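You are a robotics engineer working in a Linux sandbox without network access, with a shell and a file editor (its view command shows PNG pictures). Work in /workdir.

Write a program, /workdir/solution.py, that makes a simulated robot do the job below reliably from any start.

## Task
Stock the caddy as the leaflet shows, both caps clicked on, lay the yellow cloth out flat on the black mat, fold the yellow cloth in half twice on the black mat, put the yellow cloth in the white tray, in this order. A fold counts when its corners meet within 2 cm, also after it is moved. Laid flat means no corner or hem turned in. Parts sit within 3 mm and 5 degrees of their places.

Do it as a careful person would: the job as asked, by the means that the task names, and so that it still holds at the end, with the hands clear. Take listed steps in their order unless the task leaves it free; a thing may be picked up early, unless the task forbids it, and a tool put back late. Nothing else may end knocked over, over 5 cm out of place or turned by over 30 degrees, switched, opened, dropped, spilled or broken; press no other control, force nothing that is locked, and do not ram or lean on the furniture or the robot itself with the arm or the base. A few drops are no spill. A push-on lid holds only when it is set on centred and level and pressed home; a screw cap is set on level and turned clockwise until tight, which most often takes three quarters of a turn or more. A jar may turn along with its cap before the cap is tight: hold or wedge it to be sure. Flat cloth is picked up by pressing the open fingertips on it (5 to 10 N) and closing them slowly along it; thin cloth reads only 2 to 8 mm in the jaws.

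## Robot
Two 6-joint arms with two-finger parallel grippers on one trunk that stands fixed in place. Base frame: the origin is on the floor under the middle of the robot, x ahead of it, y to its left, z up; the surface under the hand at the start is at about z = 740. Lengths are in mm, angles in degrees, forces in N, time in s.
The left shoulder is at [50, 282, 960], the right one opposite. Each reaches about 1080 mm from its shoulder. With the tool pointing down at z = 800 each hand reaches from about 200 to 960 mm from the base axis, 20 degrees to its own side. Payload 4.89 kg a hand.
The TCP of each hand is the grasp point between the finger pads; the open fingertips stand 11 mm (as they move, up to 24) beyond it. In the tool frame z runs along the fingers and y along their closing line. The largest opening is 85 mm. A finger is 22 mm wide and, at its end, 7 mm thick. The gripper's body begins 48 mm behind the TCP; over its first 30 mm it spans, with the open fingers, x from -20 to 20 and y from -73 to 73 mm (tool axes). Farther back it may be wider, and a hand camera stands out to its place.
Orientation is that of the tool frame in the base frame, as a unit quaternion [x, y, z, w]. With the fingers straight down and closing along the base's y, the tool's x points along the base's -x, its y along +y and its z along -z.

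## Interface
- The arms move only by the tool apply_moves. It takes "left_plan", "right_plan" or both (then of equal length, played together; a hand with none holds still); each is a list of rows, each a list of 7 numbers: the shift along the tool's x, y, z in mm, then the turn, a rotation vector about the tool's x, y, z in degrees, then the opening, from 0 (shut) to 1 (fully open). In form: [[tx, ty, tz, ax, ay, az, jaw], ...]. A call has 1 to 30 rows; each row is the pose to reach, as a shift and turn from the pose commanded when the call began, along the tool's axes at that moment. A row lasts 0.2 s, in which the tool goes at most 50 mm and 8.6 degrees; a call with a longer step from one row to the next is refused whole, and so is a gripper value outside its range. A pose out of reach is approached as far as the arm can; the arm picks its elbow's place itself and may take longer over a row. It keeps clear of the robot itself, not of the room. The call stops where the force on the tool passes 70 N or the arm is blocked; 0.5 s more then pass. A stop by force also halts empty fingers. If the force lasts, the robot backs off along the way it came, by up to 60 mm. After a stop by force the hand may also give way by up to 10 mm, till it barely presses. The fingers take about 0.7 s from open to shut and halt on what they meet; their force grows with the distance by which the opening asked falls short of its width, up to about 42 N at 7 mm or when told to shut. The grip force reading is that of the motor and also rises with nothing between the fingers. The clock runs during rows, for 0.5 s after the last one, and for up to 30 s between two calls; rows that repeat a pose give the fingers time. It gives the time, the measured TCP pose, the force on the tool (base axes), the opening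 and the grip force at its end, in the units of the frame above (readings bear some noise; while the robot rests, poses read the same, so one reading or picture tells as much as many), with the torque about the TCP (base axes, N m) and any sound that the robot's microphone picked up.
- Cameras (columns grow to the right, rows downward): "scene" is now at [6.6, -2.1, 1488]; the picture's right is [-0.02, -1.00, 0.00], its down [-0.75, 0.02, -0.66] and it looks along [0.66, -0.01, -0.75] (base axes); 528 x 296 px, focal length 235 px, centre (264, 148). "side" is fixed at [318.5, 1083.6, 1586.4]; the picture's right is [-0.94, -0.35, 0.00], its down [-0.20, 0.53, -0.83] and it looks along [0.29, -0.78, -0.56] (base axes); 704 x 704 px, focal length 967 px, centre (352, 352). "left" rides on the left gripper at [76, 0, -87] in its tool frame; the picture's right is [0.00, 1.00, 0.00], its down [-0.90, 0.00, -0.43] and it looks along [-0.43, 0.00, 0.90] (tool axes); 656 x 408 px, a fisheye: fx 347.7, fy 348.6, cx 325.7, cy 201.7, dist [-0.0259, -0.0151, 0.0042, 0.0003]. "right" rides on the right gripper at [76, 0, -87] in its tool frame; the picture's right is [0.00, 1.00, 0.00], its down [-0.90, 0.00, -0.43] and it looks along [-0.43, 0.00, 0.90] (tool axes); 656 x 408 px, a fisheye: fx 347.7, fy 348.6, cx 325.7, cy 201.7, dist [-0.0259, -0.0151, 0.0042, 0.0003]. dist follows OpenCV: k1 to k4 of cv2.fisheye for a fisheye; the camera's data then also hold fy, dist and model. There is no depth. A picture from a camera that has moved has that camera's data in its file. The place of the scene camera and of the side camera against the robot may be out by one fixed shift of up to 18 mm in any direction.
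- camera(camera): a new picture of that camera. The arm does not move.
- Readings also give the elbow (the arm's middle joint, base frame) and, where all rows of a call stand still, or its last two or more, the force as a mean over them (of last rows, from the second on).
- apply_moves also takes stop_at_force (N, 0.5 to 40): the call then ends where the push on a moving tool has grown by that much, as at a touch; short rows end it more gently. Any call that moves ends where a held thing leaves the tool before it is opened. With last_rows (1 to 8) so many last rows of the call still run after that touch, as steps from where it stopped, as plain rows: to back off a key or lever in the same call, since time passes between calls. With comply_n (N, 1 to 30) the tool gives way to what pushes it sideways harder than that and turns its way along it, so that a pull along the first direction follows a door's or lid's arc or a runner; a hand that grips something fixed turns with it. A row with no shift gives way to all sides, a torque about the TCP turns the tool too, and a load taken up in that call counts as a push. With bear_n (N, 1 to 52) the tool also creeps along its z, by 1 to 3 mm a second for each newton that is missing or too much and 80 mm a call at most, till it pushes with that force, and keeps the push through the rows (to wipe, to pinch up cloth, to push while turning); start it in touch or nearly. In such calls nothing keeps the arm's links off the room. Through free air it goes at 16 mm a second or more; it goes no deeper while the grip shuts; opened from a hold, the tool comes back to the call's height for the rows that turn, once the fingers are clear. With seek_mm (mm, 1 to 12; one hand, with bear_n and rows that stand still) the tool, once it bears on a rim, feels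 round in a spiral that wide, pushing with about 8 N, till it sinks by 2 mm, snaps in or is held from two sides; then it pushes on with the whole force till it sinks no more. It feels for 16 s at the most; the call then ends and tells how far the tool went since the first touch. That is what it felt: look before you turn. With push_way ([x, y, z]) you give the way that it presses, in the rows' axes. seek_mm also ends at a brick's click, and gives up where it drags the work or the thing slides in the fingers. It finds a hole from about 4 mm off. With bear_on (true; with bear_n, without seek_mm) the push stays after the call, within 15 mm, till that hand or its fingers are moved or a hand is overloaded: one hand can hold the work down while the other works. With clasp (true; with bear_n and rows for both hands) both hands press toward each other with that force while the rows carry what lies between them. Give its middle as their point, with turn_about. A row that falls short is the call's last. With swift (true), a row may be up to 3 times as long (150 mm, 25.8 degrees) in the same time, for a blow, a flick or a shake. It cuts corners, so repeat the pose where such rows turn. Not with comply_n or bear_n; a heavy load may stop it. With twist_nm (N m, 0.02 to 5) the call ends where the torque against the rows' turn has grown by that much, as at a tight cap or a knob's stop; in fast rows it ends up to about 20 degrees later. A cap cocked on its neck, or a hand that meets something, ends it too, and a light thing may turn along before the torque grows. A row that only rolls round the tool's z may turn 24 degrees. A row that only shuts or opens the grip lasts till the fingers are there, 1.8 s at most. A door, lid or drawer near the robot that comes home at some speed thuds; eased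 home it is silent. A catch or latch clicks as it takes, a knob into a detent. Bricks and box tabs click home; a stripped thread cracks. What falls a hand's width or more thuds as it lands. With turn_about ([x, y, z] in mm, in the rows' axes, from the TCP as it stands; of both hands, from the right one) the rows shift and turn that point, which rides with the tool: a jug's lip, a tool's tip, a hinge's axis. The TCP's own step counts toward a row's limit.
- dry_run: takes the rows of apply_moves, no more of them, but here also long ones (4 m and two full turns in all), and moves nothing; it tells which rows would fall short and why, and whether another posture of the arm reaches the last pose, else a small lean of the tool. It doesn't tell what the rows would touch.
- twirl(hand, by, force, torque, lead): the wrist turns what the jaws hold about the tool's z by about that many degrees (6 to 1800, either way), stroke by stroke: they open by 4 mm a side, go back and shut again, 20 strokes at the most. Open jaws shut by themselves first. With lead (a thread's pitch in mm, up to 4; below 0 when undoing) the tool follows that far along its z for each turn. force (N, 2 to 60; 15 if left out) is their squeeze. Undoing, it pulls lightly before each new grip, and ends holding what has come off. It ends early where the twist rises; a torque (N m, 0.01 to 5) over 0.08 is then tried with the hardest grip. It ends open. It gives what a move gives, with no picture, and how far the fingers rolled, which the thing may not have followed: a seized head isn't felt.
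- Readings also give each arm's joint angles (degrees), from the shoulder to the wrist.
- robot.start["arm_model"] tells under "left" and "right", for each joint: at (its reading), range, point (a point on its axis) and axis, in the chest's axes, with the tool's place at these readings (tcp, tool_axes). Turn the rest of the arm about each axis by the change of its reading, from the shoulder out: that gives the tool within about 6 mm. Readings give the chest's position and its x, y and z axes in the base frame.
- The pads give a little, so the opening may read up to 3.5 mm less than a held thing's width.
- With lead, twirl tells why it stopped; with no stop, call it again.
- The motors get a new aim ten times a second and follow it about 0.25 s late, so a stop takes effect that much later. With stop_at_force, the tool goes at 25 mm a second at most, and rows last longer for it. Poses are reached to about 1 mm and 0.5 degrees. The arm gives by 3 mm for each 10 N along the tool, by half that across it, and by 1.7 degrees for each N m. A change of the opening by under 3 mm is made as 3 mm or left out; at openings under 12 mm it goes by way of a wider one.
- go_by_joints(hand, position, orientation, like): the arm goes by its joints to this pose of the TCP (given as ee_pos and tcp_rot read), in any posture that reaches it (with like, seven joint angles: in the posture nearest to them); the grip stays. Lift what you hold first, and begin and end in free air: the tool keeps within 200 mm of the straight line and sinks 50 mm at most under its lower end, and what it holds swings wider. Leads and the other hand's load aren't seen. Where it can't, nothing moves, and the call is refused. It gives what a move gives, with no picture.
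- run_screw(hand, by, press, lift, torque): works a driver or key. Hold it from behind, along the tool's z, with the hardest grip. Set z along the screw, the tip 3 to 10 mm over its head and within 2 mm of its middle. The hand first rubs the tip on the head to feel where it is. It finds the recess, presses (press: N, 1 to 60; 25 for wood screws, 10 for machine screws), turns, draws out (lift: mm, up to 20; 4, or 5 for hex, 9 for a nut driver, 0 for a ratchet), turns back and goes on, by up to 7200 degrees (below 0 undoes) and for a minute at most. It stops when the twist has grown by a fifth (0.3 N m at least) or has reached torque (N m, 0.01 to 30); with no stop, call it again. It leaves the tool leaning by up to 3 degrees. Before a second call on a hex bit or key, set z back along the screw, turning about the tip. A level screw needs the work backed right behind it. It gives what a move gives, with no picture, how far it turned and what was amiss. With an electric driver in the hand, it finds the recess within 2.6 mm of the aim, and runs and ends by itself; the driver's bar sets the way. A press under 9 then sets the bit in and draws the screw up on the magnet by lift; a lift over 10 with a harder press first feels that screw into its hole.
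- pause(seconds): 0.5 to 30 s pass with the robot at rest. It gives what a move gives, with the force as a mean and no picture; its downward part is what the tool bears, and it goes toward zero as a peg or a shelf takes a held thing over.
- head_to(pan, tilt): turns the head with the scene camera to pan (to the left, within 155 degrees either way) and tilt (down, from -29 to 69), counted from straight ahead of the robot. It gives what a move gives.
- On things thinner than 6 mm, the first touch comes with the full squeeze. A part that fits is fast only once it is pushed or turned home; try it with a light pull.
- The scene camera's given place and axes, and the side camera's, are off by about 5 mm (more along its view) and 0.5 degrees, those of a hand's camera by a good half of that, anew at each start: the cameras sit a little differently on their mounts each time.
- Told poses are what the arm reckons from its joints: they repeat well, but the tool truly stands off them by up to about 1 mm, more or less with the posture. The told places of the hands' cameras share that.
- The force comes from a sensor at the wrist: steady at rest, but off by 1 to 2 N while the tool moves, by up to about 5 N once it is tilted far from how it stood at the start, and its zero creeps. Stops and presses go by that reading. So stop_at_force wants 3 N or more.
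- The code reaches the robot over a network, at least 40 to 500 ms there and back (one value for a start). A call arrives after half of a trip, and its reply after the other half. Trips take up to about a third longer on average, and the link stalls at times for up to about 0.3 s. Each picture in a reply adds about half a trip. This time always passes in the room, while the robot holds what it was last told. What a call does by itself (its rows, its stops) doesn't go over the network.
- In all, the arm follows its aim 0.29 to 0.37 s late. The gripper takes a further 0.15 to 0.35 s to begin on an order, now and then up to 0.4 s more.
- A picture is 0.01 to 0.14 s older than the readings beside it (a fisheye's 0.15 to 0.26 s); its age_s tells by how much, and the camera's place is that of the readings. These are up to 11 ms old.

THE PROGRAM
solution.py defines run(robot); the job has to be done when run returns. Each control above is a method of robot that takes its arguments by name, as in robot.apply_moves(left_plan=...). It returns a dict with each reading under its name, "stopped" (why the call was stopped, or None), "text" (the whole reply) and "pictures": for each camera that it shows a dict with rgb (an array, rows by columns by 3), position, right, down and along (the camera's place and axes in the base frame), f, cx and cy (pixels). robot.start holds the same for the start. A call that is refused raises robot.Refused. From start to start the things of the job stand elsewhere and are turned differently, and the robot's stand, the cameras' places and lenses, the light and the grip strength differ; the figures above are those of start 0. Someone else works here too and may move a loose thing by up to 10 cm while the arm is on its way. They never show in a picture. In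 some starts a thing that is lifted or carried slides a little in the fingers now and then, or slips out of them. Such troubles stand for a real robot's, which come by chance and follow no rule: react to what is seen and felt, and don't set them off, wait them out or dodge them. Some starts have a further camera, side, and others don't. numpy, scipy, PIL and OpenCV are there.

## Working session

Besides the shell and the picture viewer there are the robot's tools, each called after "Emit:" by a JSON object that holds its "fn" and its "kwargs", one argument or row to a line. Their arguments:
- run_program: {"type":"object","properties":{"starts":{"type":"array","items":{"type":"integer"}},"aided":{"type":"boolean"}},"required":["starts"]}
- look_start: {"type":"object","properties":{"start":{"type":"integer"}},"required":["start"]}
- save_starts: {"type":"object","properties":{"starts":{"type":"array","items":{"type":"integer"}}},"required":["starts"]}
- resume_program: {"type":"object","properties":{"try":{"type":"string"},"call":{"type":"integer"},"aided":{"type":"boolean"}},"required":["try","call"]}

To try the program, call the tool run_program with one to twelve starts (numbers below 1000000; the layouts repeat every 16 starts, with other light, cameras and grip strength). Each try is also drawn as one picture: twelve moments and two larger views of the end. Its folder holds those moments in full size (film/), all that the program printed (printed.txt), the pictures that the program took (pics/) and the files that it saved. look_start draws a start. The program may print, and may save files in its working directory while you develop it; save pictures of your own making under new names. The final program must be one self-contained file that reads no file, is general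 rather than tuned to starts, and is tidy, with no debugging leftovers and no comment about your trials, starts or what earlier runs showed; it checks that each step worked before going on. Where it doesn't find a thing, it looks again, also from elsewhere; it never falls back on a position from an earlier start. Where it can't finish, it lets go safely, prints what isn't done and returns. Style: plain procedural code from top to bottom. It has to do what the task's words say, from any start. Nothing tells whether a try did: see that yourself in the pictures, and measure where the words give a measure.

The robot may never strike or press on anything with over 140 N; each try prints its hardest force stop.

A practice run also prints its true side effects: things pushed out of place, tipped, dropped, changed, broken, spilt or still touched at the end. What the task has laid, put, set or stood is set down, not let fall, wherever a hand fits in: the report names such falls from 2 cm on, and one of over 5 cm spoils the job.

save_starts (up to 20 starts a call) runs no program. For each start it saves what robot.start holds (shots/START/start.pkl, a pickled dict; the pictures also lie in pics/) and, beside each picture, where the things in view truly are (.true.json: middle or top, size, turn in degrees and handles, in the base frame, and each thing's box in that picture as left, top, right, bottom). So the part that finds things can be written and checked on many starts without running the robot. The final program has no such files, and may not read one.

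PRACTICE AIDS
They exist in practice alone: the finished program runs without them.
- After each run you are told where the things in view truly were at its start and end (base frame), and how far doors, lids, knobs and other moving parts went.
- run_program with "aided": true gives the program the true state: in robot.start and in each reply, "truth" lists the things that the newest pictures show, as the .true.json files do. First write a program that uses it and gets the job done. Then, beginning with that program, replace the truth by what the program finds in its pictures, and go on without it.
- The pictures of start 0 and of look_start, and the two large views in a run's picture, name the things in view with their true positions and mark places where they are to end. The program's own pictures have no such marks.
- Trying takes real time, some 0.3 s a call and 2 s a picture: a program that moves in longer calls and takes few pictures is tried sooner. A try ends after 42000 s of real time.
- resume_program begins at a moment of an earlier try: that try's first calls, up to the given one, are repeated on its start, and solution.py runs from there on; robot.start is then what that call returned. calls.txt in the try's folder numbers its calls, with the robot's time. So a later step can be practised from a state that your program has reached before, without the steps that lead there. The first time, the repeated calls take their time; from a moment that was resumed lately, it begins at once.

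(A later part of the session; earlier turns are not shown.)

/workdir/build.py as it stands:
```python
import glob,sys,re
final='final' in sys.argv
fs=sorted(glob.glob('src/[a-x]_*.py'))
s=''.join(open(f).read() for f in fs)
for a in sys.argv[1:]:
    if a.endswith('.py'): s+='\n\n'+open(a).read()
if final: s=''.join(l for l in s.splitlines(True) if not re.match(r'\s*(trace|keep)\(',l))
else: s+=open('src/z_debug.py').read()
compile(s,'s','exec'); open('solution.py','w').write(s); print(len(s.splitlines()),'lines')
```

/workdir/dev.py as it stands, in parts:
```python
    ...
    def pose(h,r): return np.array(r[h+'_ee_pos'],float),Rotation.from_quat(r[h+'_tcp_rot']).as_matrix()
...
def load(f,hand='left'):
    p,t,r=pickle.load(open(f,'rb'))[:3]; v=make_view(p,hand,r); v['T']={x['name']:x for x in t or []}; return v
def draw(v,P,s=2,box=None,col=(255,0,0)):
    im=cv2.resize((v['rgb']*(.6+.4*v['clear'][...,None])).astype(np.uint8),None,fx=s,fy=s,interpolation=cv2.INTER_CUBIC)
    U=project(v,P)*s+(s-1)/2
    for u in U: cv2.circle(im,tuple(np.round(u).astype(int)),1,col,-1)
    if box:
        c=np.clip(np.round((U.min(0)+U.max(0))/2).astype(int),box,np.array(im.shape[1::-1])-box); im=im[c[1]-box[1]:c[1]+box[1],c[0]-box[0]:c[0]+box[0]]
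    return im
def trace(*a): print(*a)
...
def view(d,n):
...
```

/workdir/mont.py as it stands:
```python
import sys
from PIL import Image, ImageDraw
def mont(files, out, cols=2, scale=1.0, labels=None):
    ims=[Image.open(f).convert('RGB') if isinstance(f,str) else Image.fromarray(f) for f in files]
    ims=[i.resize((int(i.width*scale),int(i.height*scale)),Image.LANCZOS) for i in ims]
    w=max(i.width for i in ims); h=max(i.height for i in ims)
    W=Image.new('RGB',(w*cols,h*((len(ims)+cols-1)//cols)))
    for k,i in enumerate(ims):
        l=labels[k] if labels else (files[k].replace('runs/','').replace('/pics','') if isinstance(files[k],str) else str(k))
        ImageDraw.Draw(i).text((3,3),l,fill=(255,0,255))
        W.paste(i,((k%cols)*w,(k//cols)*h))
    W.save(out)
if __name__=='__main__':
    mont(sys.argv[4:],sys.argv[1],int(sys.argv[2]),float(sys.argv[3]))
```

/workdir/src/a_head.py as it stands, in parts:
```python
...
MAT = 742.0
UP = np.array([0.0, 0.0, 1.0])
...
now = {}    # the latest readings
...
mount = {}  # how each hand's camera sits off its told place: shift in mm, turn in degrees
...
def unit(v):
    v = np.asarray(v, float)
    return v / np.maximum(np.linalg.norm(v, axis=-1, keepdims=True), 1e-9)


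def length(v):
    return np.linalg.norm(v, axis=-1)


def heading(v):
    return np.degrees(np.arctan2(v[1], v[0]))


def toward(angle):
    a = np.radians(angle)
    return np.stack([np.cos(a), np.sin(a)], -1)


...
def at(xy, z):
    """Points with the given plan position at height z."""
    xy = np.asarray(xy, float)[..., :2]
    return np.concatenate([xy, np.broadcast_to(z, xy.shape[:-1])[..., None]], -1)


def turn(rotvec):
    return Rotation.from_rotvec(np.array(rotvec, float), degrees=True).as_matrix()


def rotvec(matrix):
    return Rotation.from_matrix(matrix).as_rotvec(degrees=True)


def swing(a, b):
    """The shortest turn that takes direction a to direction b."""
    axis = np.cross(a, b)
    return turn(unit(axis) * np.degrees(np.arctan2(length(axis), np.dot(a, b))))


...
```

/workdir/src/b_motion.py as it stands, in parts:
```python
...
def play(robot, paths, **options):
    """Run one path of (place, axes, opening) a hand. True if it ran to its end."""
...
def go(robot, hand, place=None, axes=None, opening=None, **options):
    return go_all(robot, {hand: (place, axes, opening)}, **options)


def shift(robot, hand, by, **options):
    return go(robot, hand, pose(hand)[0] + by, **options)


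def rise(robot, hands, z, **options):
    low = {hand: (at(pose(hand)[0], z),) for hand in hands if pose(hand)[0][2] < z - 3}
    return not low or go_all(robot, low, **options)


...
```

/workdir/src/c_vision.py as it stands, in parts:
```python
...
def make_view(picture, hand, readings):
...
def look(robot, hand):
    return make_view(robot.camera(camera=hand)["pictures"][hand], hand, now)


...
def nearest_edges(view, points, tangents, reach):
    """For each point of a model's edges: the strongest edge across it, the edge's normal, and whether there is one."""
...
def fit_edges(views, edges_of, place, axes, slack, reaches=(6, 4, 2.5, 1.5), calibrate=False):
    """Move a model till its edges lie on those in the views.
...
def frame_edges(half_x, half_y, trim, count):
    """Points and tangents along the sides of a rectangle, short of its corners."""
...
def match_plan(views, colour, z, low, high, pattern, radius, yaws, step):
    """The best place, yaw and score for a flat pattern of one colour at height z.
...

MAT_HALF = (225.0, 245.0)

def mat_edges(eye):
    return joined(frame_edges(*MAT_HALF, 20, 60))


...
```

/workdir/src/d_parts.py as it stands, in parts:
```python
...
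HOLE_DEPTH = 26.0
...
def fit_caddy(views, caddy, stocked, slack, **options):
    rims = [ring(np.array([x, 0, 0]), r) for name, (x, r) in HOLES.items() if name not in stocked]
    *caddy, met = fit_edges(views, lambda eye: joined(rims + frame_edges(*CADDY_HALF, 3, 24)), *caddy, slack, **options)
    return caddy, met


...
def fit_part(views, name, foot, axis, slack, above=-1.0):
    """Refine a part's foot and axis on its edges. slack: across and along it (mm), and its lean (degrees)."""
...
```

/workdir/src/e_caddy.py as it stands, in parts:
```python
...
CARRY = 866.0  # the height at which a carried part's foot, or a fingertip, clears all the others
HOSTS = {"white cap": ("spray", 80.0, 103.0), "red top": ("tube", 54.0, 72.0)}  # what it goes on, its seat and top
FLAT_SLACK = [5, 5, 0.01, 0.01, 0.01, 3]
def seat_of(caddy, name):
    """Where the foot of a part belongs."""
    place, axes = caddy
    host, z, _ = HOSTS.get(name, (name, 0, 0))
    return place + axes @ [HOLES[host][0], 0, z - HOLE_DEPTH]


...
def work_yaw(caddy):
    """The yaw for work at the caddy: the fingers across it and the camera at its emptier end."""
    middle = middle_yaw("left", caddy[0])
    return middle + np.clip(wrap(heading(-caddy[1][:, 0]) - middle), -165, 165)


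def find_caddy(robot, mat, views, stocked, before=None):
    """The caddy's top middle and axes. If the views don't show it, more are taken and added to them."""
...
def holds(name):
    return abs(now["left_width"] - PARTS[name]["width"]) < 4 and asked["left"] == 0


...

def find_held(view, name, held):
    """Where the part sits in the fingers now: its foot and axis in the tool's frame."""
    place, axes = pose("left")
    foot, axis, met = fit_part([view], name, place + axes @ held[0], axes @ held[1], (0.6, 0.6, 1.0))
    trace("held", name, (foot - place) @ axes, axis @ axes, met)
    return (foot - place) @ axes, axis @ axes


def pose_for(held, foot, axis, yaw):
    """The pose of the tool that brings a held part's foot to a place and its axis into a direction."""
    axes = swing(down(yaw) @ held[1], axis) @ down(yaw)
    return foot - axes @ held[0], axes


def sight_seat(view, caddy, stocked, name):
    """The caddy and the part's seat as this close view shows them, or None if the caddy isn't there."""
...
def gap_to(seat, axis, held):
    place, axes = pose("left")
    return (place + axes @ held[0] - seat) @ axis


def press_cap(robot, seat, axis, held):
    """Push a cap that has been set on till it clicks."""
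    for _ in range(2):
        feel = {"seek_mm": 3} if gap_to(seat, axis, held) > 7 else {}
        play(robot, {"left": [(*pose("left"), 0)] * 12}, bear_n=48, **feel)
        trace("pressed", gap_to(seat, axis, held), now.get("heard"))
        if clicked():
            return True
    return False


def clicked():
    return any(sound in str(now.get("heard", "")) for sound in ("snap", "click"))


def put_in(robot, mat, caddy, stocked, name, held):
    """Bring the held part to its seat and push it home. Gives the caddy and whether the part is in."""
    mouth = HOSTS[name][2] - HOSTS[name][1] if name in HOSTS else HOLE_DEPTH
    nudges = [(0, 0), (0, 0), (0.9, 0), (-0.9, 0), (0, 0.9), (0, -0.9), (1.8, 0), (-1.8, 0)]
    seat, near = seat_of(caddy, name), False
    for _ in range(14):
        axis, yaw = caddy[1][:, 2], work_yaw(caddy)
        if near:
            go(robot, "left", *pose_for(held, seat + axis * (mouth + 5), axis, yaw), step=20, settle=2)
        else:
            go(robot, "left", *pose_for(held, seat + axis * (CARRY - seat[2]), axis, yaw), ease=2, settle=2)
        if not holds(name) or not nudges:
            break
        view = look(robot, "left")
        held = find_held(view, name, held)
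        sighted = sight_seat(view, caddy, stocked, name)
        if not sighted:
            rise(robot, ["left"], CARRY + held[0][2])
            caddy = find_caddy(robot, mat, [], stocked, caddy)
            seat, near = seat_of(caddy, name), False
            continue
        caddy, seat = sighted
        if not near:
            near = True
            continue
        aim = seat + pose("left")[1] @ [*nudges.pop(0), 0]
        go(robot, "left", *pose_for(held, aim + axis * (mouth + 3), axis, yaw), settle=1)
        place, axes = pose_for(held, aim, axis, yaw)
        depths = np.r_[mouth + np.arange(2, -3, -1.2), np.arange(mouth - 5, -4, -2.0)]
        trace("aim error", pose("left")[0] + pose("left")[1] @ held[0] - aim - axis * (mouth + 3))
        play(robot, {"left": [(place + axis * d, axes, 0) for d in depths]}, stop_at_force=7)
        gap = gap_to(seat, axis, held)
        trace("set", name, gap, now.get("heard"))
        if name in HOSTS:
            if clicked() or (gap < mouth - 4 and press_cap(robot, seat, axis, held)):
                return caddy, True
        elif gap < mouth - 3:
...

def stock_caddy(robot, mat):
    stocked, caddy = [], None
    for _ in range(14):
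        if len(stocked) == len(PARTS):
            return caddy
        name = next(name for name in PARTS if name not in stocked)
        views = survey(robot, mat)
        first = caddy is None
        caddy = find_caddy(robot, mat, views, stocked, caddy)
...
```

View /workdir/v/a.png

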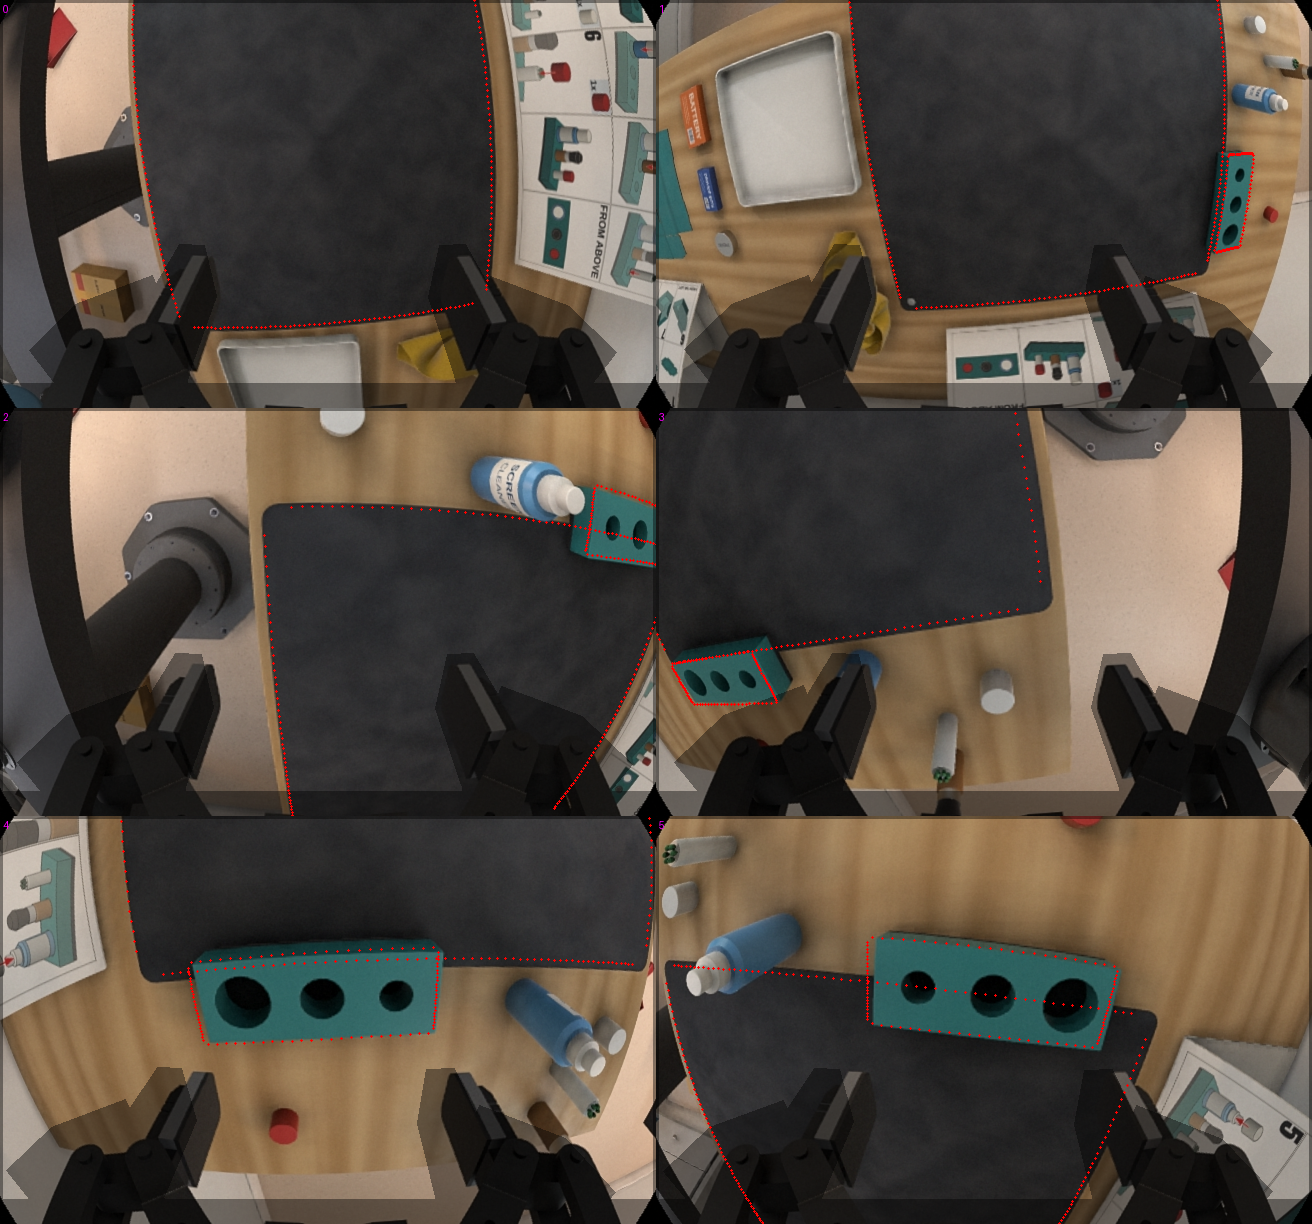

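```bash
cd /workdir && cat > t9.py <<'E'
from dev import *
d='018_start24'
V=[view(d,n) for n in (3,5,7,9,18,20)]
M=pickle.load(open('M17.pkl','rb')); print(M)
mount['left']=np.zeros(6)
slack=[10,10,.05,.05,.05,3]
*mat,met=fit_edges(V,mat_edges,np.array([595,105,742.]),turn(UP*6),slack,(12,9,6,4,2.5,1.5),True)
print(mat[0],heading(mat[1][:,0]),met,mount)
for v in V:
    print(v['f'],v['fy'],v['cx'],v['cy'],v['dist'],v['age_s'])
P=mat_edges(0)[0]@mat[1].T+mat[0]
mont([draw(v,P,1) for v in V],'v/a.png',2)
E
python3 t9.py
```

```text
{'runs/017_start17': array([ 0.38,  1.37, -4.33,  0.58,  0.13,  0.  ]), 'runs/017_start18': array([ 3.15,  1.31, -6.63,  0.62, -0.38, -0.36]), 'runs/017_start19': array([-1.07,  1.53, -7.96,  0.56,  0.06,  0.01]), 'runs/017_start20': array([ 2.02, -0.31, -4.2 ,  0.22, -0.2 ,  0.06]), 'runs/017_start21': array([ 1.34, -1.18, -1.45,  0.04, -0.06,  0.06]), 'runs/017_start22': array([ 1.24,  1.  ,  3.59,  0.23, -0.21, -0.3 ]), 'runs/017_start24': array([ 4.38,  1.8 ,  1.22,  0.18, -0.21,  0.26]), 'runs/017_start25': array([ 3.01, -2.72, -2.04, -0.08, -0.09, -0.29]), 'runs/017_start27': array([ 1.55, -0.78,  2.25,  0.43,  0.19,  0.24]), 'runs/017_start28': array([ 2.02,  0.76, -1.52,  0.21, -0.53, -0.16]), 'runs/017_start30': array([ 1.52,  1.07, -0.52, -0.01, -0.46,  0.29]), 'runs/017_start31': array([ 2.21, -0.48,  0.71,  0.6 ,  0.19,  0.01])}
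[592.68 107.81 742.  ] 5.901286396242976 0.49774436090225566 {'left': array([ 2.61,  0.13, -6.77, -0.38,  0.12,  0.73]), 'right': array([0., 0., 0., 0., 0., 0.])}
347.7 348.6 325.7 201.7 [-0.03 -0.02  0.    0.  ] 0.175
347.7 348.6 325.7 201.7 [-0.03 -0.02  0.    0.  ] 0.184
347.7 348.6 325.7 201.7 [-0.03 -0.02  0.    0.  ] 0.175
347.7 348.6 325.7 201.7 [-0.03 -0.02  0.    0.  ] 0.196
347.7 348.6 325.7 201.7 [-0.03 -0.02  0.    0.  ] 0.183
347.7 348.6 325.7 201.7 [-0.03 -0.02  0.    0.  ] 0.201
```

```bash
cd /workdir && cat > t9.py <<'E'
from dev import *
M=pickle.load(open('M17.pkl','rb'))
def unproj(v,U,z):
    P=np.tile([600.,0,z],(len(U),1))
    off=mount[v['hand']]
    q=(U-[v['cx'],v['cy']])/[v['f'],v['fy']]; b=length(q); A=np.linspace(0,1.5,300); a=np.interp(b,A*np.polyval([*v['dist'][::-1],1],A**2),A)
    d=np.c_[unit(q)*np.sin(a)[:,None],np.cos(a)]; R=turn(off[3:])@v['axes']; o=v['position']-off[:3]@R; d=d@R
    return o+d*((z-o[2])/d[:,2])[:,None]
for d,ns,key in (('018_start24',(3,5,7,9,12,14,16,18,20),24),('018_start19',(3,5,7,9,12,14,16,18,20),19)):
    V=[view(d,n) for n in ns]; T={}
    for v in V: T.update(v['T'])
    mount['left']=M['runs/017_start%d'%key]; m=T['black mat']; print(m)
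    R=turn(UP*(m['yaw']+90)); c=np.array(m['top'])
    for k,(p,t) in enumerate(frame_edges(*MAT_HALF,20,60)):
        for v,n in zip(V,ns):
            f,nn,g,iv=nearest_edges(v,c+p@R.T,t@R.T,10)
            if g.sum()<12: continue
            Q=((unproj(v,f[g],742)-c)@R)
            a,b=(Q[:,0],Q[:,1]) if k%2==0 else (Q[:,1],Q[:,0])
            print(k,n,[round(float(np.median(a[(b>lo)&(b<lo+100)])),1) if ((b>lo)&(b<lo+100)).sum()>3 else None for lo in range(-250,250,100)])
E
python3 t9.py
```

```text
{'name': 'black mat', 'top': [595.0, 105.0, 742.0], 'size': [490.0, 450.0], 'yaw': -84.0}
0 5 [None, None, None, None, 14.0]
0 7 [None, None, None, None, -55.6]
0 9 [None, None, None, None, -9.3]
0 12 [None, None, None, None, 41.2]
0 14 [None, None, None, None, -45.1]
0 16 [None, None, None, None, -9.3]
0 18 [None, None, None, None, -59.7]
0 20 [None, None, None, None, 7.4]
1 3 [46.1, None, None, None, None]
1 7 [79.5, None, None, None, None]
1 9 [163.9, None, None, None, None]
1 14 [179.0, None, None, None, None]
1 20 [129.2, None, None, None, None]
2 3 [-90.9, None, None, None, None]
2 5 [-73.1, None, None, None, None]
3 3 [None, None, None, None, -23.0]
3 5 [None, None, None, None, -64.6]
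3 7 [None, None, None, None, 43.8]
3 12 [None, None, None, None, 147.3]
3 14 [None, None, None, None, 159.3]
3 18 [None, None, None, None, 174.9]
3 20 [None, None, None, None, 176.9]
{'name': 'black mat', 'top': [683.0, 35.0, 742.0], 'size': [490.0, 450.0], 'yaw': -83.0}
0 3 [None, None, None, None, -167.2]
0 5 [None, None, None, None, -32.2]
0 7 [None, None, None, None, 27.3]
0 9 [None, None, None, None, 79.4]
0 12 [None, None, None, None, 23.8]
0 14 [None, None, None, None, 6.9]
0 16 [None, None, None, None, 31.4]
0 18 [None, None, None, None, 6.9]
0 20 [None, None, None, None, -3.6]
1 3 [-0.3, None, None, None, None]
1 5 [0.1, None, None, None, None]
1 7 [167.7, None, None, None, None]
1 9 [83.1, None, None, None, None]
2 3 [-59.1, None, None, None, None]
2 5 [-72.8, None, None, None, None]
3 3 [None, None, None, None, 26.5]
3 5 [None, None, None, None, -53.6]
3 9 [None, None, None, None, -108.4]
3 12 [None, None, None, None, 144.8]
3 14 [None, None, None, None, 159.4]
3 18 [None, None, None, None, 148.0]
3 20 [None, None, None, None, 177.8]
```

```bash
cd /workdir && sed -i 's/if k%2==0 else/if k%2==1 else/' t9.py && python3 t9.py
```

```text
{'name': 'black mat', 'top': [595.0, 105.0, 742.0], 'size': [490.0, 450.0], 'yaw': -84.0}
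0 5 [248.2, 248.0, 247.1, 232.4, 239.5]
0 7 [250.0, 249.6, 248.8, 242.4, None]
0 9 [249.2, 248.9, 248.2, 244.7, 244.4]
0 12 [250.7, 250.5, 249.9, 252.7, 248.2]
0 14 [249.6, 249.4, 249.2, 249.1, 247.5]
0 16 [250.4, 249.8, 249.9, 249.6, 248.8]
0 18 [249.6, 249.4, 248.9, None, 248.5]
0 20 [249.8, 246.4, 249.7, 241.7, 248.5]
1 3 [None, -229.1, -238.6, -227.8, -226.9]
1 7 [None, None, -229.5, -229.0, -228.7]
1 9 [None, None, None, -228.5, -228.0]
1 14 [None, None, None, None, -227.0]
1 20 [None, None, None, -227.9, -235.1]
2 3 [-249.1, -249.7, -250.3, -250.6, None]
2 5 [-248.7, -248.9, -249.3, -250.0, -251.1]
3 3 [228.5, 228.6, 228.4, 228.3, None]
3 5 [228.5, 228.8, 229.4, None, 230.3]
3 7 [None, None, 229.9, 229.8, None]
3 12 [None, None, None, 227.2, 228.1]
3 14 [None, None, None, 229.3, 229.6]
3 18 [None, None, None, 229.5, 230.1]
3 20 [None, None, 229.1, None, 230.0]
{'name': 'black mat', 'top': [683.0, 35.0, 742.0], 'size': [490.0, 450.0], 'yaw': -83.0}
0 3 [248.0, 251.0, None, None, None]
0 5 [247.7, 248.0, 241.6, 249.3, None]
0 7 [249.2, 249.1, 244.0, 248.7, 249.0]
0 9 [250.2, 250.5, 252.1, 243.2, None]
0 12 [251.7, 251.5, 243.0, 251.1, 251.3]
0 14 [249.8, 249.6, 240.0, 249.6, 249.8]
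0 16 [251.5, 251.6, 243.7, 251.2, 251.9]
0 18 [249.5, 249.5, 242.5, 249.2, 249.4]
0 20 [250.9, 250.7, 245.6, 250.9, 250.9]
1 3 [-229.1, -228.9, -228.7, -228.7, -228.1]
1 5 [-228.1, -227.9, -228.2, -228.1, -228.2]
1 7 [None, None, None, -229.1, -229.0]
1 9 [None, None, -228.8, -228.8, -228.9]
2 3 [-250.1, -249.7, -250.1, -249.6, None]
2 5 [-248.2, -248.4, -248.5, None, -249.0]
3 3 [229.2, 229.5, 228.9, 228.4, 228.1]
3 5 [230.4, 229.6, 229.6, 229.7, None]
3 9 [231.4, 231.4, None, None, None]
3 12 [None, None, None, 224.8, 225.6]
3 14 [None, None, None, 228.9, 228.8]
3 18 [None, None, None, 226.8, 227.5]
3 20 [None, None, None, None, 229.2]
```

```bash
cd /workdir && sed -i 's/MAT_HALF = (225.0, 245.0)/MAT_HALF = (229.0, 249.5)/' src/c_vision.py && cat > t9.py <<'E'
from dev import *
M=pickle.load(open('M17.pkl','rb'))
for d,key in (('018_start24',24),('018_start19',19),('018_start0',0)):
    V=[view(d,n) for n in (3,5,7,9,12,14,16,18,20)]; T={}
    for v in V: T.update(v['T'])
    mount['left']=np.zeros(6)
    V=[make_view({k:x for k,x in v.items() if k in ('rgb','position','right','down','along','f','fy','cx','cy','dist','model')},'left',pickle.load(open('runs/%s/%03d_left.pkl'%(d,n),'rb'))[2]) for v,n in zip(V,(3,5,7,9,12,14,16,18,20))]
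    views=V[:2]
    middle, yaw, score = match_plan(views, "black", MAT, (200, -500), (1100, 500), mat_pattern, 360, range(-30, 31, 2), 5)
    slack = [10, 10, 0.05, 0.05, 0.05, 3]
    *mat, met = fit_edges(views, mat_edges, at(middle, MAT), turn(UP * yaw), slack, (9, 6, 4, 2.5, 1.5), True)
    print(T['black mat'],M.get('runs/017_start%d'%key)); print(mat[0],met,mount['left'])
    *mat, met = fit_edges(V[:4], mat_edges, *mat, slack, (6, 4, 2.5, 1.5), True)
    print(mat[0],met,mount['left'])
    caddy=find_caddy(None,mat,V[4:7],[])
    exact, met = fit_caddy(V[6:], caddy, [], [5, 5, 0.02, 1, 0.6, 3], calibrate=True)
    print(T['cleaning caddy']['centre'],exact[0], heading(exact[1][:, 0]), rotvec(swing(UP, exact[1][:, 2])), met, mount["left"])
E
python3 t9.py; sed -n '/# part spray/,$p' runs/018_start0/log.txt | grep -v "survey\|# part" | cut -c1-200 | sed -n '60,150p'
```

```text
{'name': 'black mat', 'top': [595.0, 105.0, 742.0], 'size': [490.0, 450.0], 'yaw': -84.0} [ 4.38  1.8   1.22  0.18 -0.21  0.26]
[595.25 104.88 742.  ] 0.9342105263157895 [ 2.54 -1.25  1.54 -0.22  0.02 -0.04]
[594.7  104.37 742.  ] 0.8542914171656687 [ 3.76  0.48  1.9  -0.03 -0.13  0.3 ]
caddy 0.68915534 [665.03 369.99 772.52] -174.01800338919153 0.6574074074074074
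[664.0, 370.0, 758.0] [664.39 370.43 772.5 ] -174.70002974802586 [-4.68 -0.46  0.  ] 0.8348765432098766 [ 2.78  2.28  0.78  0.2   0.16 -0.08]
{'name': 'black mat', 'top': [683.0, 35.0, 742.0], 'size': [490.0, 450.0], 'yaw': -83.0} [-1.07  1.53 -7.96  0.56  0.06  0.01]
[683.08  34.93 742.  ] 0.9510869565217391 [-3.   -1.13 -6.61  0.21  0.28  0.  ]
[682.76  35.34 742.  ] 0.9073083778966132 [-1.55 -0.61 -6.82  0.25  0.15  0.02]
caddy 0.77139306 [652.71 301.13 772.5 ] -165.67805562054147 0.7824074074074074
[652.0, 300.0, 757.0] [652.21 301.1  772.5 ] -165.72842494709445 [-3.26 -0.32  0.  ] 0.9290123456790124 [-0.89  0.49 -7.37  0.35 -0.04 -0.01]
{'name': 'black mat', 'top': [683.0, -21.0, 742.0], 'size': [490.0, 450.0], 'yaw': -91.0} None
[683.05 -21.37 742.  ] 1.0 [-2.54  2.26 -0.99 -0.07  0.03 -0.05]
[682.39 -21.25 742.  ] 0.9981447124304267 [-1.    2.3  -1.06 -0.12 -0.08 -0.41]
caddy 0.75437784 [786.22 332.75 772.48] 168.10329424435173 0.7253086419753086
[786.0, 333.0, 756.0] [786.09 332.97 772.48] 168.11782024919205 [-0.4  0.1  0. ] 0.6592356687898089 [-1.35  1.47  0.22 -0.25 -0.05 -0.35]
80 pick_part/jaws 1 t157 1s l [493.5, 355.8, 799.7] F[-1, 0, 0] w18.8 g42  
81 pick_part/rise 4 t159 2s l [492.9, 355.4, 926.6] F[0, 0, 0] w18.8 g42  
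82 stock_caddy/put_in 9 t162 3s l [740.1, 342.5, 924.4] F[-1, 0, 0] w18.8 g42  
83 CAM left stock_caddy/put_in ('swab tube', [740, 342, 898], 0)
  # held tube [ 0.61  0.53 57.59] [ 0.  0. -1.] 0.89
  # sight caddy tube [740.15 341.89 746.35] 0.80
84 stock_caddy/put_in 7 t164 3s l [741.2, 341.9, 835.4] F[0, 0, 0] w18.8 g42  
85 CAM left stock_caddy/put_in ('swab tube', [741, 341, 809], 0)
  # held tube [ 1.11  0.52 57.2 ] [ 0.  0. -1.] 0.96
  # sight caddy tube [740.26 342.7  746.34] 0.58
86 stock_caddy/put_in 2 t166 1s l [741.1, 343.0, 832.7] F[0, 1, 0] w18.8 g42  
  # aim error [-0.04  0.53  0.15]
87 stock_caddy/put_in 18 t168 2s l [741.0, 341.9, 831.6] F[-1, 0, 1] w18.8 g42 row 6 (left hand): the force on the tool changed by as much as w 
  # set tube 28.06 None
88 put_in/shift 1 t169 1s l [740.9, 341.9, 834.6] F[-1, 0, 0] w18.8 g42  
89 stock_caddy/put_in 3 t170 2s l [740.9, 342.0, 834.6] F[-1, 0, 0] w18.8 g42  
90 CAM left stock_caddy/put_in ('swab tube', [741, 342, 808], 0)
  # held tube [ 0.74  0.65 57.82] [-0. -0. -1.] 0.96
  # sight caddy tube [740.56 342.76 746.34] 0.66
91 stock_caddy/put_in 2 t172 1s l [742.1, 342.9, 832.6] F[-1, 0, 0] w18.8 g42  
  # aim error [ 1.05  0.41 -0.56]
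92 stock_caddy/put_in 18 t174 2s l [741.0, 341.8, 831.0] F[-1, 0, 2] w18.8 g42 row 7 (left hand): the force on the tool changed by as much as w 
  # set tube 26.84 None
93 put_in/shift 1 t175 1s l [741.1, 341.8, 835.1] F[0, 0, 0] w18.8 g42  
94 stock_caddy/put_in 3 t176 2s l [740.9, 342.9, 834.9] F[0, 0, 0] w18.8 g42  
95 CAM left stock_caddy/put_in
  # held tube [ 0.79  0.42 57.34] [ 0.  0. -1.] 0.93
  # sight caddy tube [740.59 342.71 746.34] 0.67
96 stock_caddy/put_in 2 t178 2s l [739.9, 342.8, 833.1] F[0, 0, 0] w18.8 g42  
  # aim error [-0.32  0.64  0.42]
97 stock_caddy/put_in 18 t180 2s l [741.1, 341.8, 831.9] F[0, 0, 1] w18.8 g42 row 5 (left hand): the force on the tool changed by as much as w 
  # set tube 28.21 None
98 put_in/shift 1 t181 1s l [741.2, 341.7, 834.8] F[0, 0, 0] w18.8 g42  
99 stock_caddy/put_in 3 t182 1s l [741.1, 342.9, 834.6] F[0, 0, 0] w18.8 g42  
100 CAM left stock_caddy/put_in
  # held tube [ 0.83  0.27 56.96] [ 0.01  0.   -1.  ] 0.95
  # sight caddy tube [740.49 342.69 746.34] 0.60
101 stock_caddy/put_in 2 t184 1s l [742.2, 341.7, 831.9] F[0, 0, 0] w18.8 g42  
  # aim error [-0.22 -0.25 -0.39]
102 stock_caddy/put_in 18 t186 2s l [742.3, 341.7, 831.9] F[0, 0, 1] w18.8 g42 row 5 (left hand): the force on the tool changed by as much as w 
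  # set tube 28.60 None
103 put_in/shift 1 t187 1s l [742.1, 341.8, 833.9] F[0, 0, 0] w18.8 g41  
104 stock_caddy/put_in 3 t188 2s l [742.1, 342.8, 835.1] F[0, 0, -1] w18.8 g41  
105 CAM left stock_caddy/put_in ('swab tube', [742, 343, 808], 1)
  # held tube [ 1.84  0.82 55.78] [ 0.02  0.   -1.  ] 0.95
  # sight caddy tube [740.36 342.64 746.34] 0.58
106 stock_caddy/put_in 2 t190 2s l [742.3, 342.8, 831.5] F[-2, 0, 2] w18.8 g42  
  # aim error [-0.83  0.61  0.43]
107 stock_caddy/put_in 18 t191 2s l [742.6, 342.8, 831.6] F[-2, 0, 1] w18.8 g42 row 3 (left hand): the force on the tool changed by as much as w 
  # set tube 29.54 None
108 put_in/shift 1 t192 1s l [743.6, 341.9, 832.5] F[0, 0, 0] w18.8 g41  
109 stock_caddy/put_in 3 t194 1s l [742.4, 341.9, 833.5] F[0, 0, 0] w18.8 g42  
110 CAM left stock_caddy/put_in ('screen spray', [833, 322, 798], 0) ('dusting brush', [785, 332, 793], 0) ('swab tube', [742, 342, 807], 0)
  # held tube [ 1.29  0.78 56.63] [ 0.01  0.   -1.  ] 0.93
  # sight caddy tube [740.7  342.69 746.34] 0.65
111 stock_caddy/put_in 2 t196 1s l [742.0, 341.0, 832.0] F[0, 0, 1] w18.8 g42  
  # aim error [-0.13  0.23  0.05]
112 stock_caddy/put_in 18 t197 2s l [741.9, 341.4, 832.0] F[0, 0, 0] w18.8 g42 row 5 (left hand): the force on the tool changed by as much as w 
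  # set tube 29.04 None
113 put_in/shift 1 t198 2s l [742.0, 341.7, 833.7] F[0, 0, 0] w18.8 g42  
114 stock_caddy/put_in 3 t200 1s l [742.0, 341.6, 833.7] F[-1, 0, 0] w18.8 g41  
115 CAM left stock_caddy/put_in ('swab tube', [742, 341, 807], 0)
  # held tube [ 1.05  0.42 56.45] [ 0.01  0.   -1.  ] 0.95
  # sight caddy tube [740.64 342.51 746.34] 0.61
116 stock_caddy/put_in 2 t201 2s l [741.1, 342.2, 832.1] F[0, 0, 0] w18.8 g42  
  # aim error [1.22 0.03 0.3 ]
117 stock_caddy/put_in 18 t206 6s l [739.6, 342.0, 805.8] F[-1, 0, 1] w18.8 g41 row 18 (left hand): the force on the tool changed by as much as  
  # set tube 3.02 None
118 stock_caddy/put_in 12 t209 5s l [740.0, 341.8, 805.7] F[-6, 0, 20] w18.8 g41  
119 let_go/jaws 1 t211 3s l [740.0, 342.0, 804.8] F[0, 0, 0] w35.5 g0  
120 stock_caddy/let_go 4 t213 1s l [740.3, 343.0, 881.4] F[0, -1, 0] w35.5 g0  
  # caddy 0.62 [787.39 333.74 772.49] 168.36 0.80
128 stock_caddy/pick_part 17 t229 4s l [621.5, 320.0, 886.6] F[0, 0, 0] w45.5 g0  
129 CAM left stock_caddy/pick_part
  # hover white cap 0.91 [619.91 320.31 740.04] 40.00
130 stock_caddy/pick_part 1 t231 1s l [619.5, 320.1, 885.3] F[0, 0, 0] w45.5 g0  
131 pick_part/come_down 1 t232 1s l [619.7, 320.1, 866.8] F[0, 0, 0] w45.5 g0  
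132 pick_part/come_down 21 t237 3s l [620.4, 320.1, 768.7] F[0, 0, 0] w45.5 g0  
133 CAM left stock_caddy/pick_part
  # between white cap 0.99 [619.84 320.93 741.46] 0.86 [620.4 320.1 768.7]
134 stock_caddy/pick_part 1 t238 1s l [619.2, 321.2, 768.8] F[0, 0, 0] w45.5 g0  
135 pick_part/jaws 1 t240 2s l [619.2, 321.2, 768.9] F[0, 0, 0] w26.8 g41  
136 pick_part/rise 4 t241 2s l [618.8, 321.0, 895.1] F[0, 0, 0] w26.8 g42  
137 stock_caddy/put_in 8 t244 3s l [832.5, 324.1, 893.1] F[0, 0, 0] w26.8 g42  
138 CAM left stock_caddy/put_in ('spray cap', [833, 324, 878], 1)
  # held white cap [-1.08  0.78 28.4 ] [-0.02 -0.   -1.  ] 0.95
  # sight caddy white cap [831.47 323.43 826.52] 0.73
  # sight host white cap [832.78 322.53 826.63] 0.59
139 stock_caddy/put_in 3 t246 2s l [830.8, 322.9, 883.0] F[0, 0, 0] w26.8 g42  
140 CAM left stock_caddy/put_in ('spray cap', [832, 322, 868], 2)
  # held white cap [-1.33  0.92 28.3 ] [-0.02  0.   -1.  ] 0.85
```

```bash
cd /workdir && python3 - <<'E'
s=open('src/e_caddy.py').read()
a=s.index('def find_held'); b=s.index('def pose_for')
s=s[:a]+'''def find_held(view, name, held):
    """Where the part sits in the fingers now, and whether it has slid: its foot and axis in the tool's frame."""
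    place, axes = pose("left")
    best = first = fit_part([view], name, place + axes @ held[0], axes @ held[1], (0.6, 0.03, 1.0))
    if first[2] < 0.7:
        swung = [axes @ turn([0, lean, 0]) for lean in (0, -8, 8, -16, 16)]
        fits = [fit_part([view], name, place + a @ held[0], a @ held[1], (2, 5, 4)) for a in swung]
        best = max([first] + fits, key=lambda fit: fit[2] + 0.15 * (fit is first))
    trace("held", name, (best[0] - place) @ axes, best[1] @ axes, first[2], best[2])
    return ((best[0] - place) @ axes, best[1] @ axes), best is not first


'''+s[b:]
a=s.index('def press_cap'); b=s.index('def stock_caddy')
s=s[:a]+'''def clicked():
    return any(sound in str(now.get("heard", "")) for sound in ("snap", "click"))


def push_home(robot, name, seat, axis, held):
    """Push a part that has entered its seat the rest of the way, a little at a time."""
    for _ in range(9):
        if clicked() if name in HOSTS else gap_to(seat, axis, held) < 1.5:
            return True
        if gap_to(seat, axis, held) < -3 or now["left_force"][2] > (42 if name in HOSTS else 12):
            break
        shift(robot, "left", -2.5 * axis, settle=1)
        trace("pushed", gap_to(seat, axis, held), now.get("heard"))
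    return clicked() if name in HOSTS else gap_to(seat, axis, held) < 6


def put_in(robot, mat, caddy, stocked, name, gripped):
    """Bring the held part to its seat and push it home. Gives the caddy and whether the part is in."""
    mouth = HOSTS[name][2] - HOSTS[name][1] if name in HOSTS else HOLE_DEPTH
    nudges = [at(toward(137.5 * k) * 0.36 * np.sqrt(max(k - 1, 0)), 0) for k in range(16)]
    seat, near, held = seat_of(caddy, name), False, gripped
    for _ in range(len(nudges) + 6):
        axis, yaw = caddy[1][:, 2], work_yaw(caddy)
        if near:
            go(robot, "left", *pose_for(held, seat + axis * (mouth + 5), axis, yaw), step=5, settle=2, stop_at_force=6)
        else:
            go(robot, "left", *pose_for(held, seat + axis * (CARRY - seat[2]), axis, yaw), ease=2, settle=2)
        if not holds(name) or not nudges:
            break
        view = look(robot, "left")
        held, slid = find_held(view, name, gripped)
        if slid:
            gripped = held
        sighted = sight_seat(view, caddy, stocked, name)
        if not sighted:
            rise(robot, ["left"], CARRY + held[0][2])
            caddy = find_caddy(robot, mat, [], stocked, caddy)
            seat, near = seat_of(caddy, name), False
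            continue
        caddy, seat = sighted
        if slid or not near:
            near = True
            continue
        place, axes = pose_for(held, seat + nudges.pop(0), axis, yaw)
        depths = np.r_[mouth + np.array([4, 4, 3, 2, 1, 0, -1, -2]), np.arange(mouth - 4, -3, -2.0)]
        play(robot, {"left": [(place + axis * d, axes, 0) for d in depths]}, stop_at_force=5)
        gap = gap_to(seat, axis, held)
        trace("set", name, gap, now.get("heard"), pose("left")[0] + pose("left")[1] @ held[0] - seat - axis * gap)
        if gap < mouth - 4 and push_home(robot, name, seat, axis, held):
            return caddy, True
        shift(robot, "left", axis * max(mouth + 5 - gap_to(seat, axis, held), 0), step=10)
    return caddy, False


'''+s[b:]
s=s.replace('("spray", 80.0, 103.0), "red top": ("tube", 54.0, 72.0)','("spray", 80.5, 103.0), "red top": ("tube", 56.5, 72.0)')
open('src/e_caddy.py','w').write(s)
E
grep -h -A12 "held red top" runs/018_start0/log.txt runs/018_start19/log.txt | grep -v "sight\|CAM" | cut -c1-170; python3 build.py
```

```text
  # held red top [ 0.24  0.73 28.87] [ 0.01 -0.   -1.  ] 0.95
164 stock_caddy/put_in 5 t292 2s l [741.0, 340.8, 851.9] F[0, 0, 0] w24.0 g42  
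  # held red top [ 0.12  0.67 28.23] [ 0.03  0.01 -1.  ] 0.95
166 stock_caddy/put_in 2 t293 2s l [741.2, 341.2, 850.1] F[0, 0, 0] w24.0 g42  
  # aim error [ 0.24 -0.13  0.5 ]
167 stock_caddy/put_in 14 t297 4s l [741.6, 341.2, 832.2] F[0, 0, 1] w24.0 g42 row 14 (left hand): the force on the tool changed by as much as  
  # set red top 3.60 None
168 put_in/press_cap 12 t300 6s l [742.0, 341.3, 796.4] F[-6, -1, 46] w23.5 g40  snap
  # pressed -32.21 snap
169 let_go/jaws 1 t303 4s l [742.5, 341.2, 796.8] F[-1, 0, 1] w40.5 g0  
170 stock_caddy/let_go 4 t304 1s l [741.5, 341.2, 867.9] F[0, 0, -1] w40.5 g0  
171 look_both_ways 11 t307 2s l [787.3, 333.3, 892.8] F[-1, 0, 0] w40.5 g0  
--
  # held red top [-0.18 -0.07 29.07] [ 0.01 -0.   -1.  ] 0.93
124 stock_caddy/put_in 5 t203 2s l [606.4, 292.7, 853.0] F[-1, 1, 0] w23.6 g21  
  # held red top [-0.77  0.04 28.99] [ 0.02 -0.   -1.  ] 0.89
126 stock_caddy/put_in 2 t204 2s l [608.6, 292.8, 850.8] F[-1, 0, 0] w23.6 g21  
  # aim error [-0.14 -0.47 -0.08]
127 stock_caddy/put_in 14 t207 4s l [609.1, 292.7, 839.4] F[-1, 0, 0] w23.6 g21 row 11 (left hand): the force on the tool changed by as much as  
  # set red top 9.50 None
128 put_in/press_cap 12 t225 47s l [611.8, 293.7, 831.8] F[-1, 1, 7] w23.6 g21  
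  # pressed 1.96 None
129 put_in/press_cap 12 t228 6s l [611.2, 291.3, 798.1] F[-12, 5, 48] w22.8 g21  snap
  # pressed -31.81 snap
130 let_go/jaws 1 t230 3s l [612.0, 291.2, 798.2] F[0, 0, 0] w40.0 g0  
131 stock_caddy/let_go 4 t232 1s l [611.3, 295.9, 869.3] F[0, 0, -1] w40.0 g0  
873 lines
```

```bash
cd /workdir && sed -i 's/if gap < mouth - 4 and push_home/if gap < (6 if name in HOSTS else mouth - 4) and push_home/' src/e_caddy.py && python3 build.py && wc -l src/*
```

```text
873 lines
   95 src/a_head.py
   73 src/b_motion.py
  261 src/c_vision.py
  138 src/d_parts.py
  251 src/e_caddy.py
   13 src/x_main.py
   42 src/z_debug.py
  873 total
```

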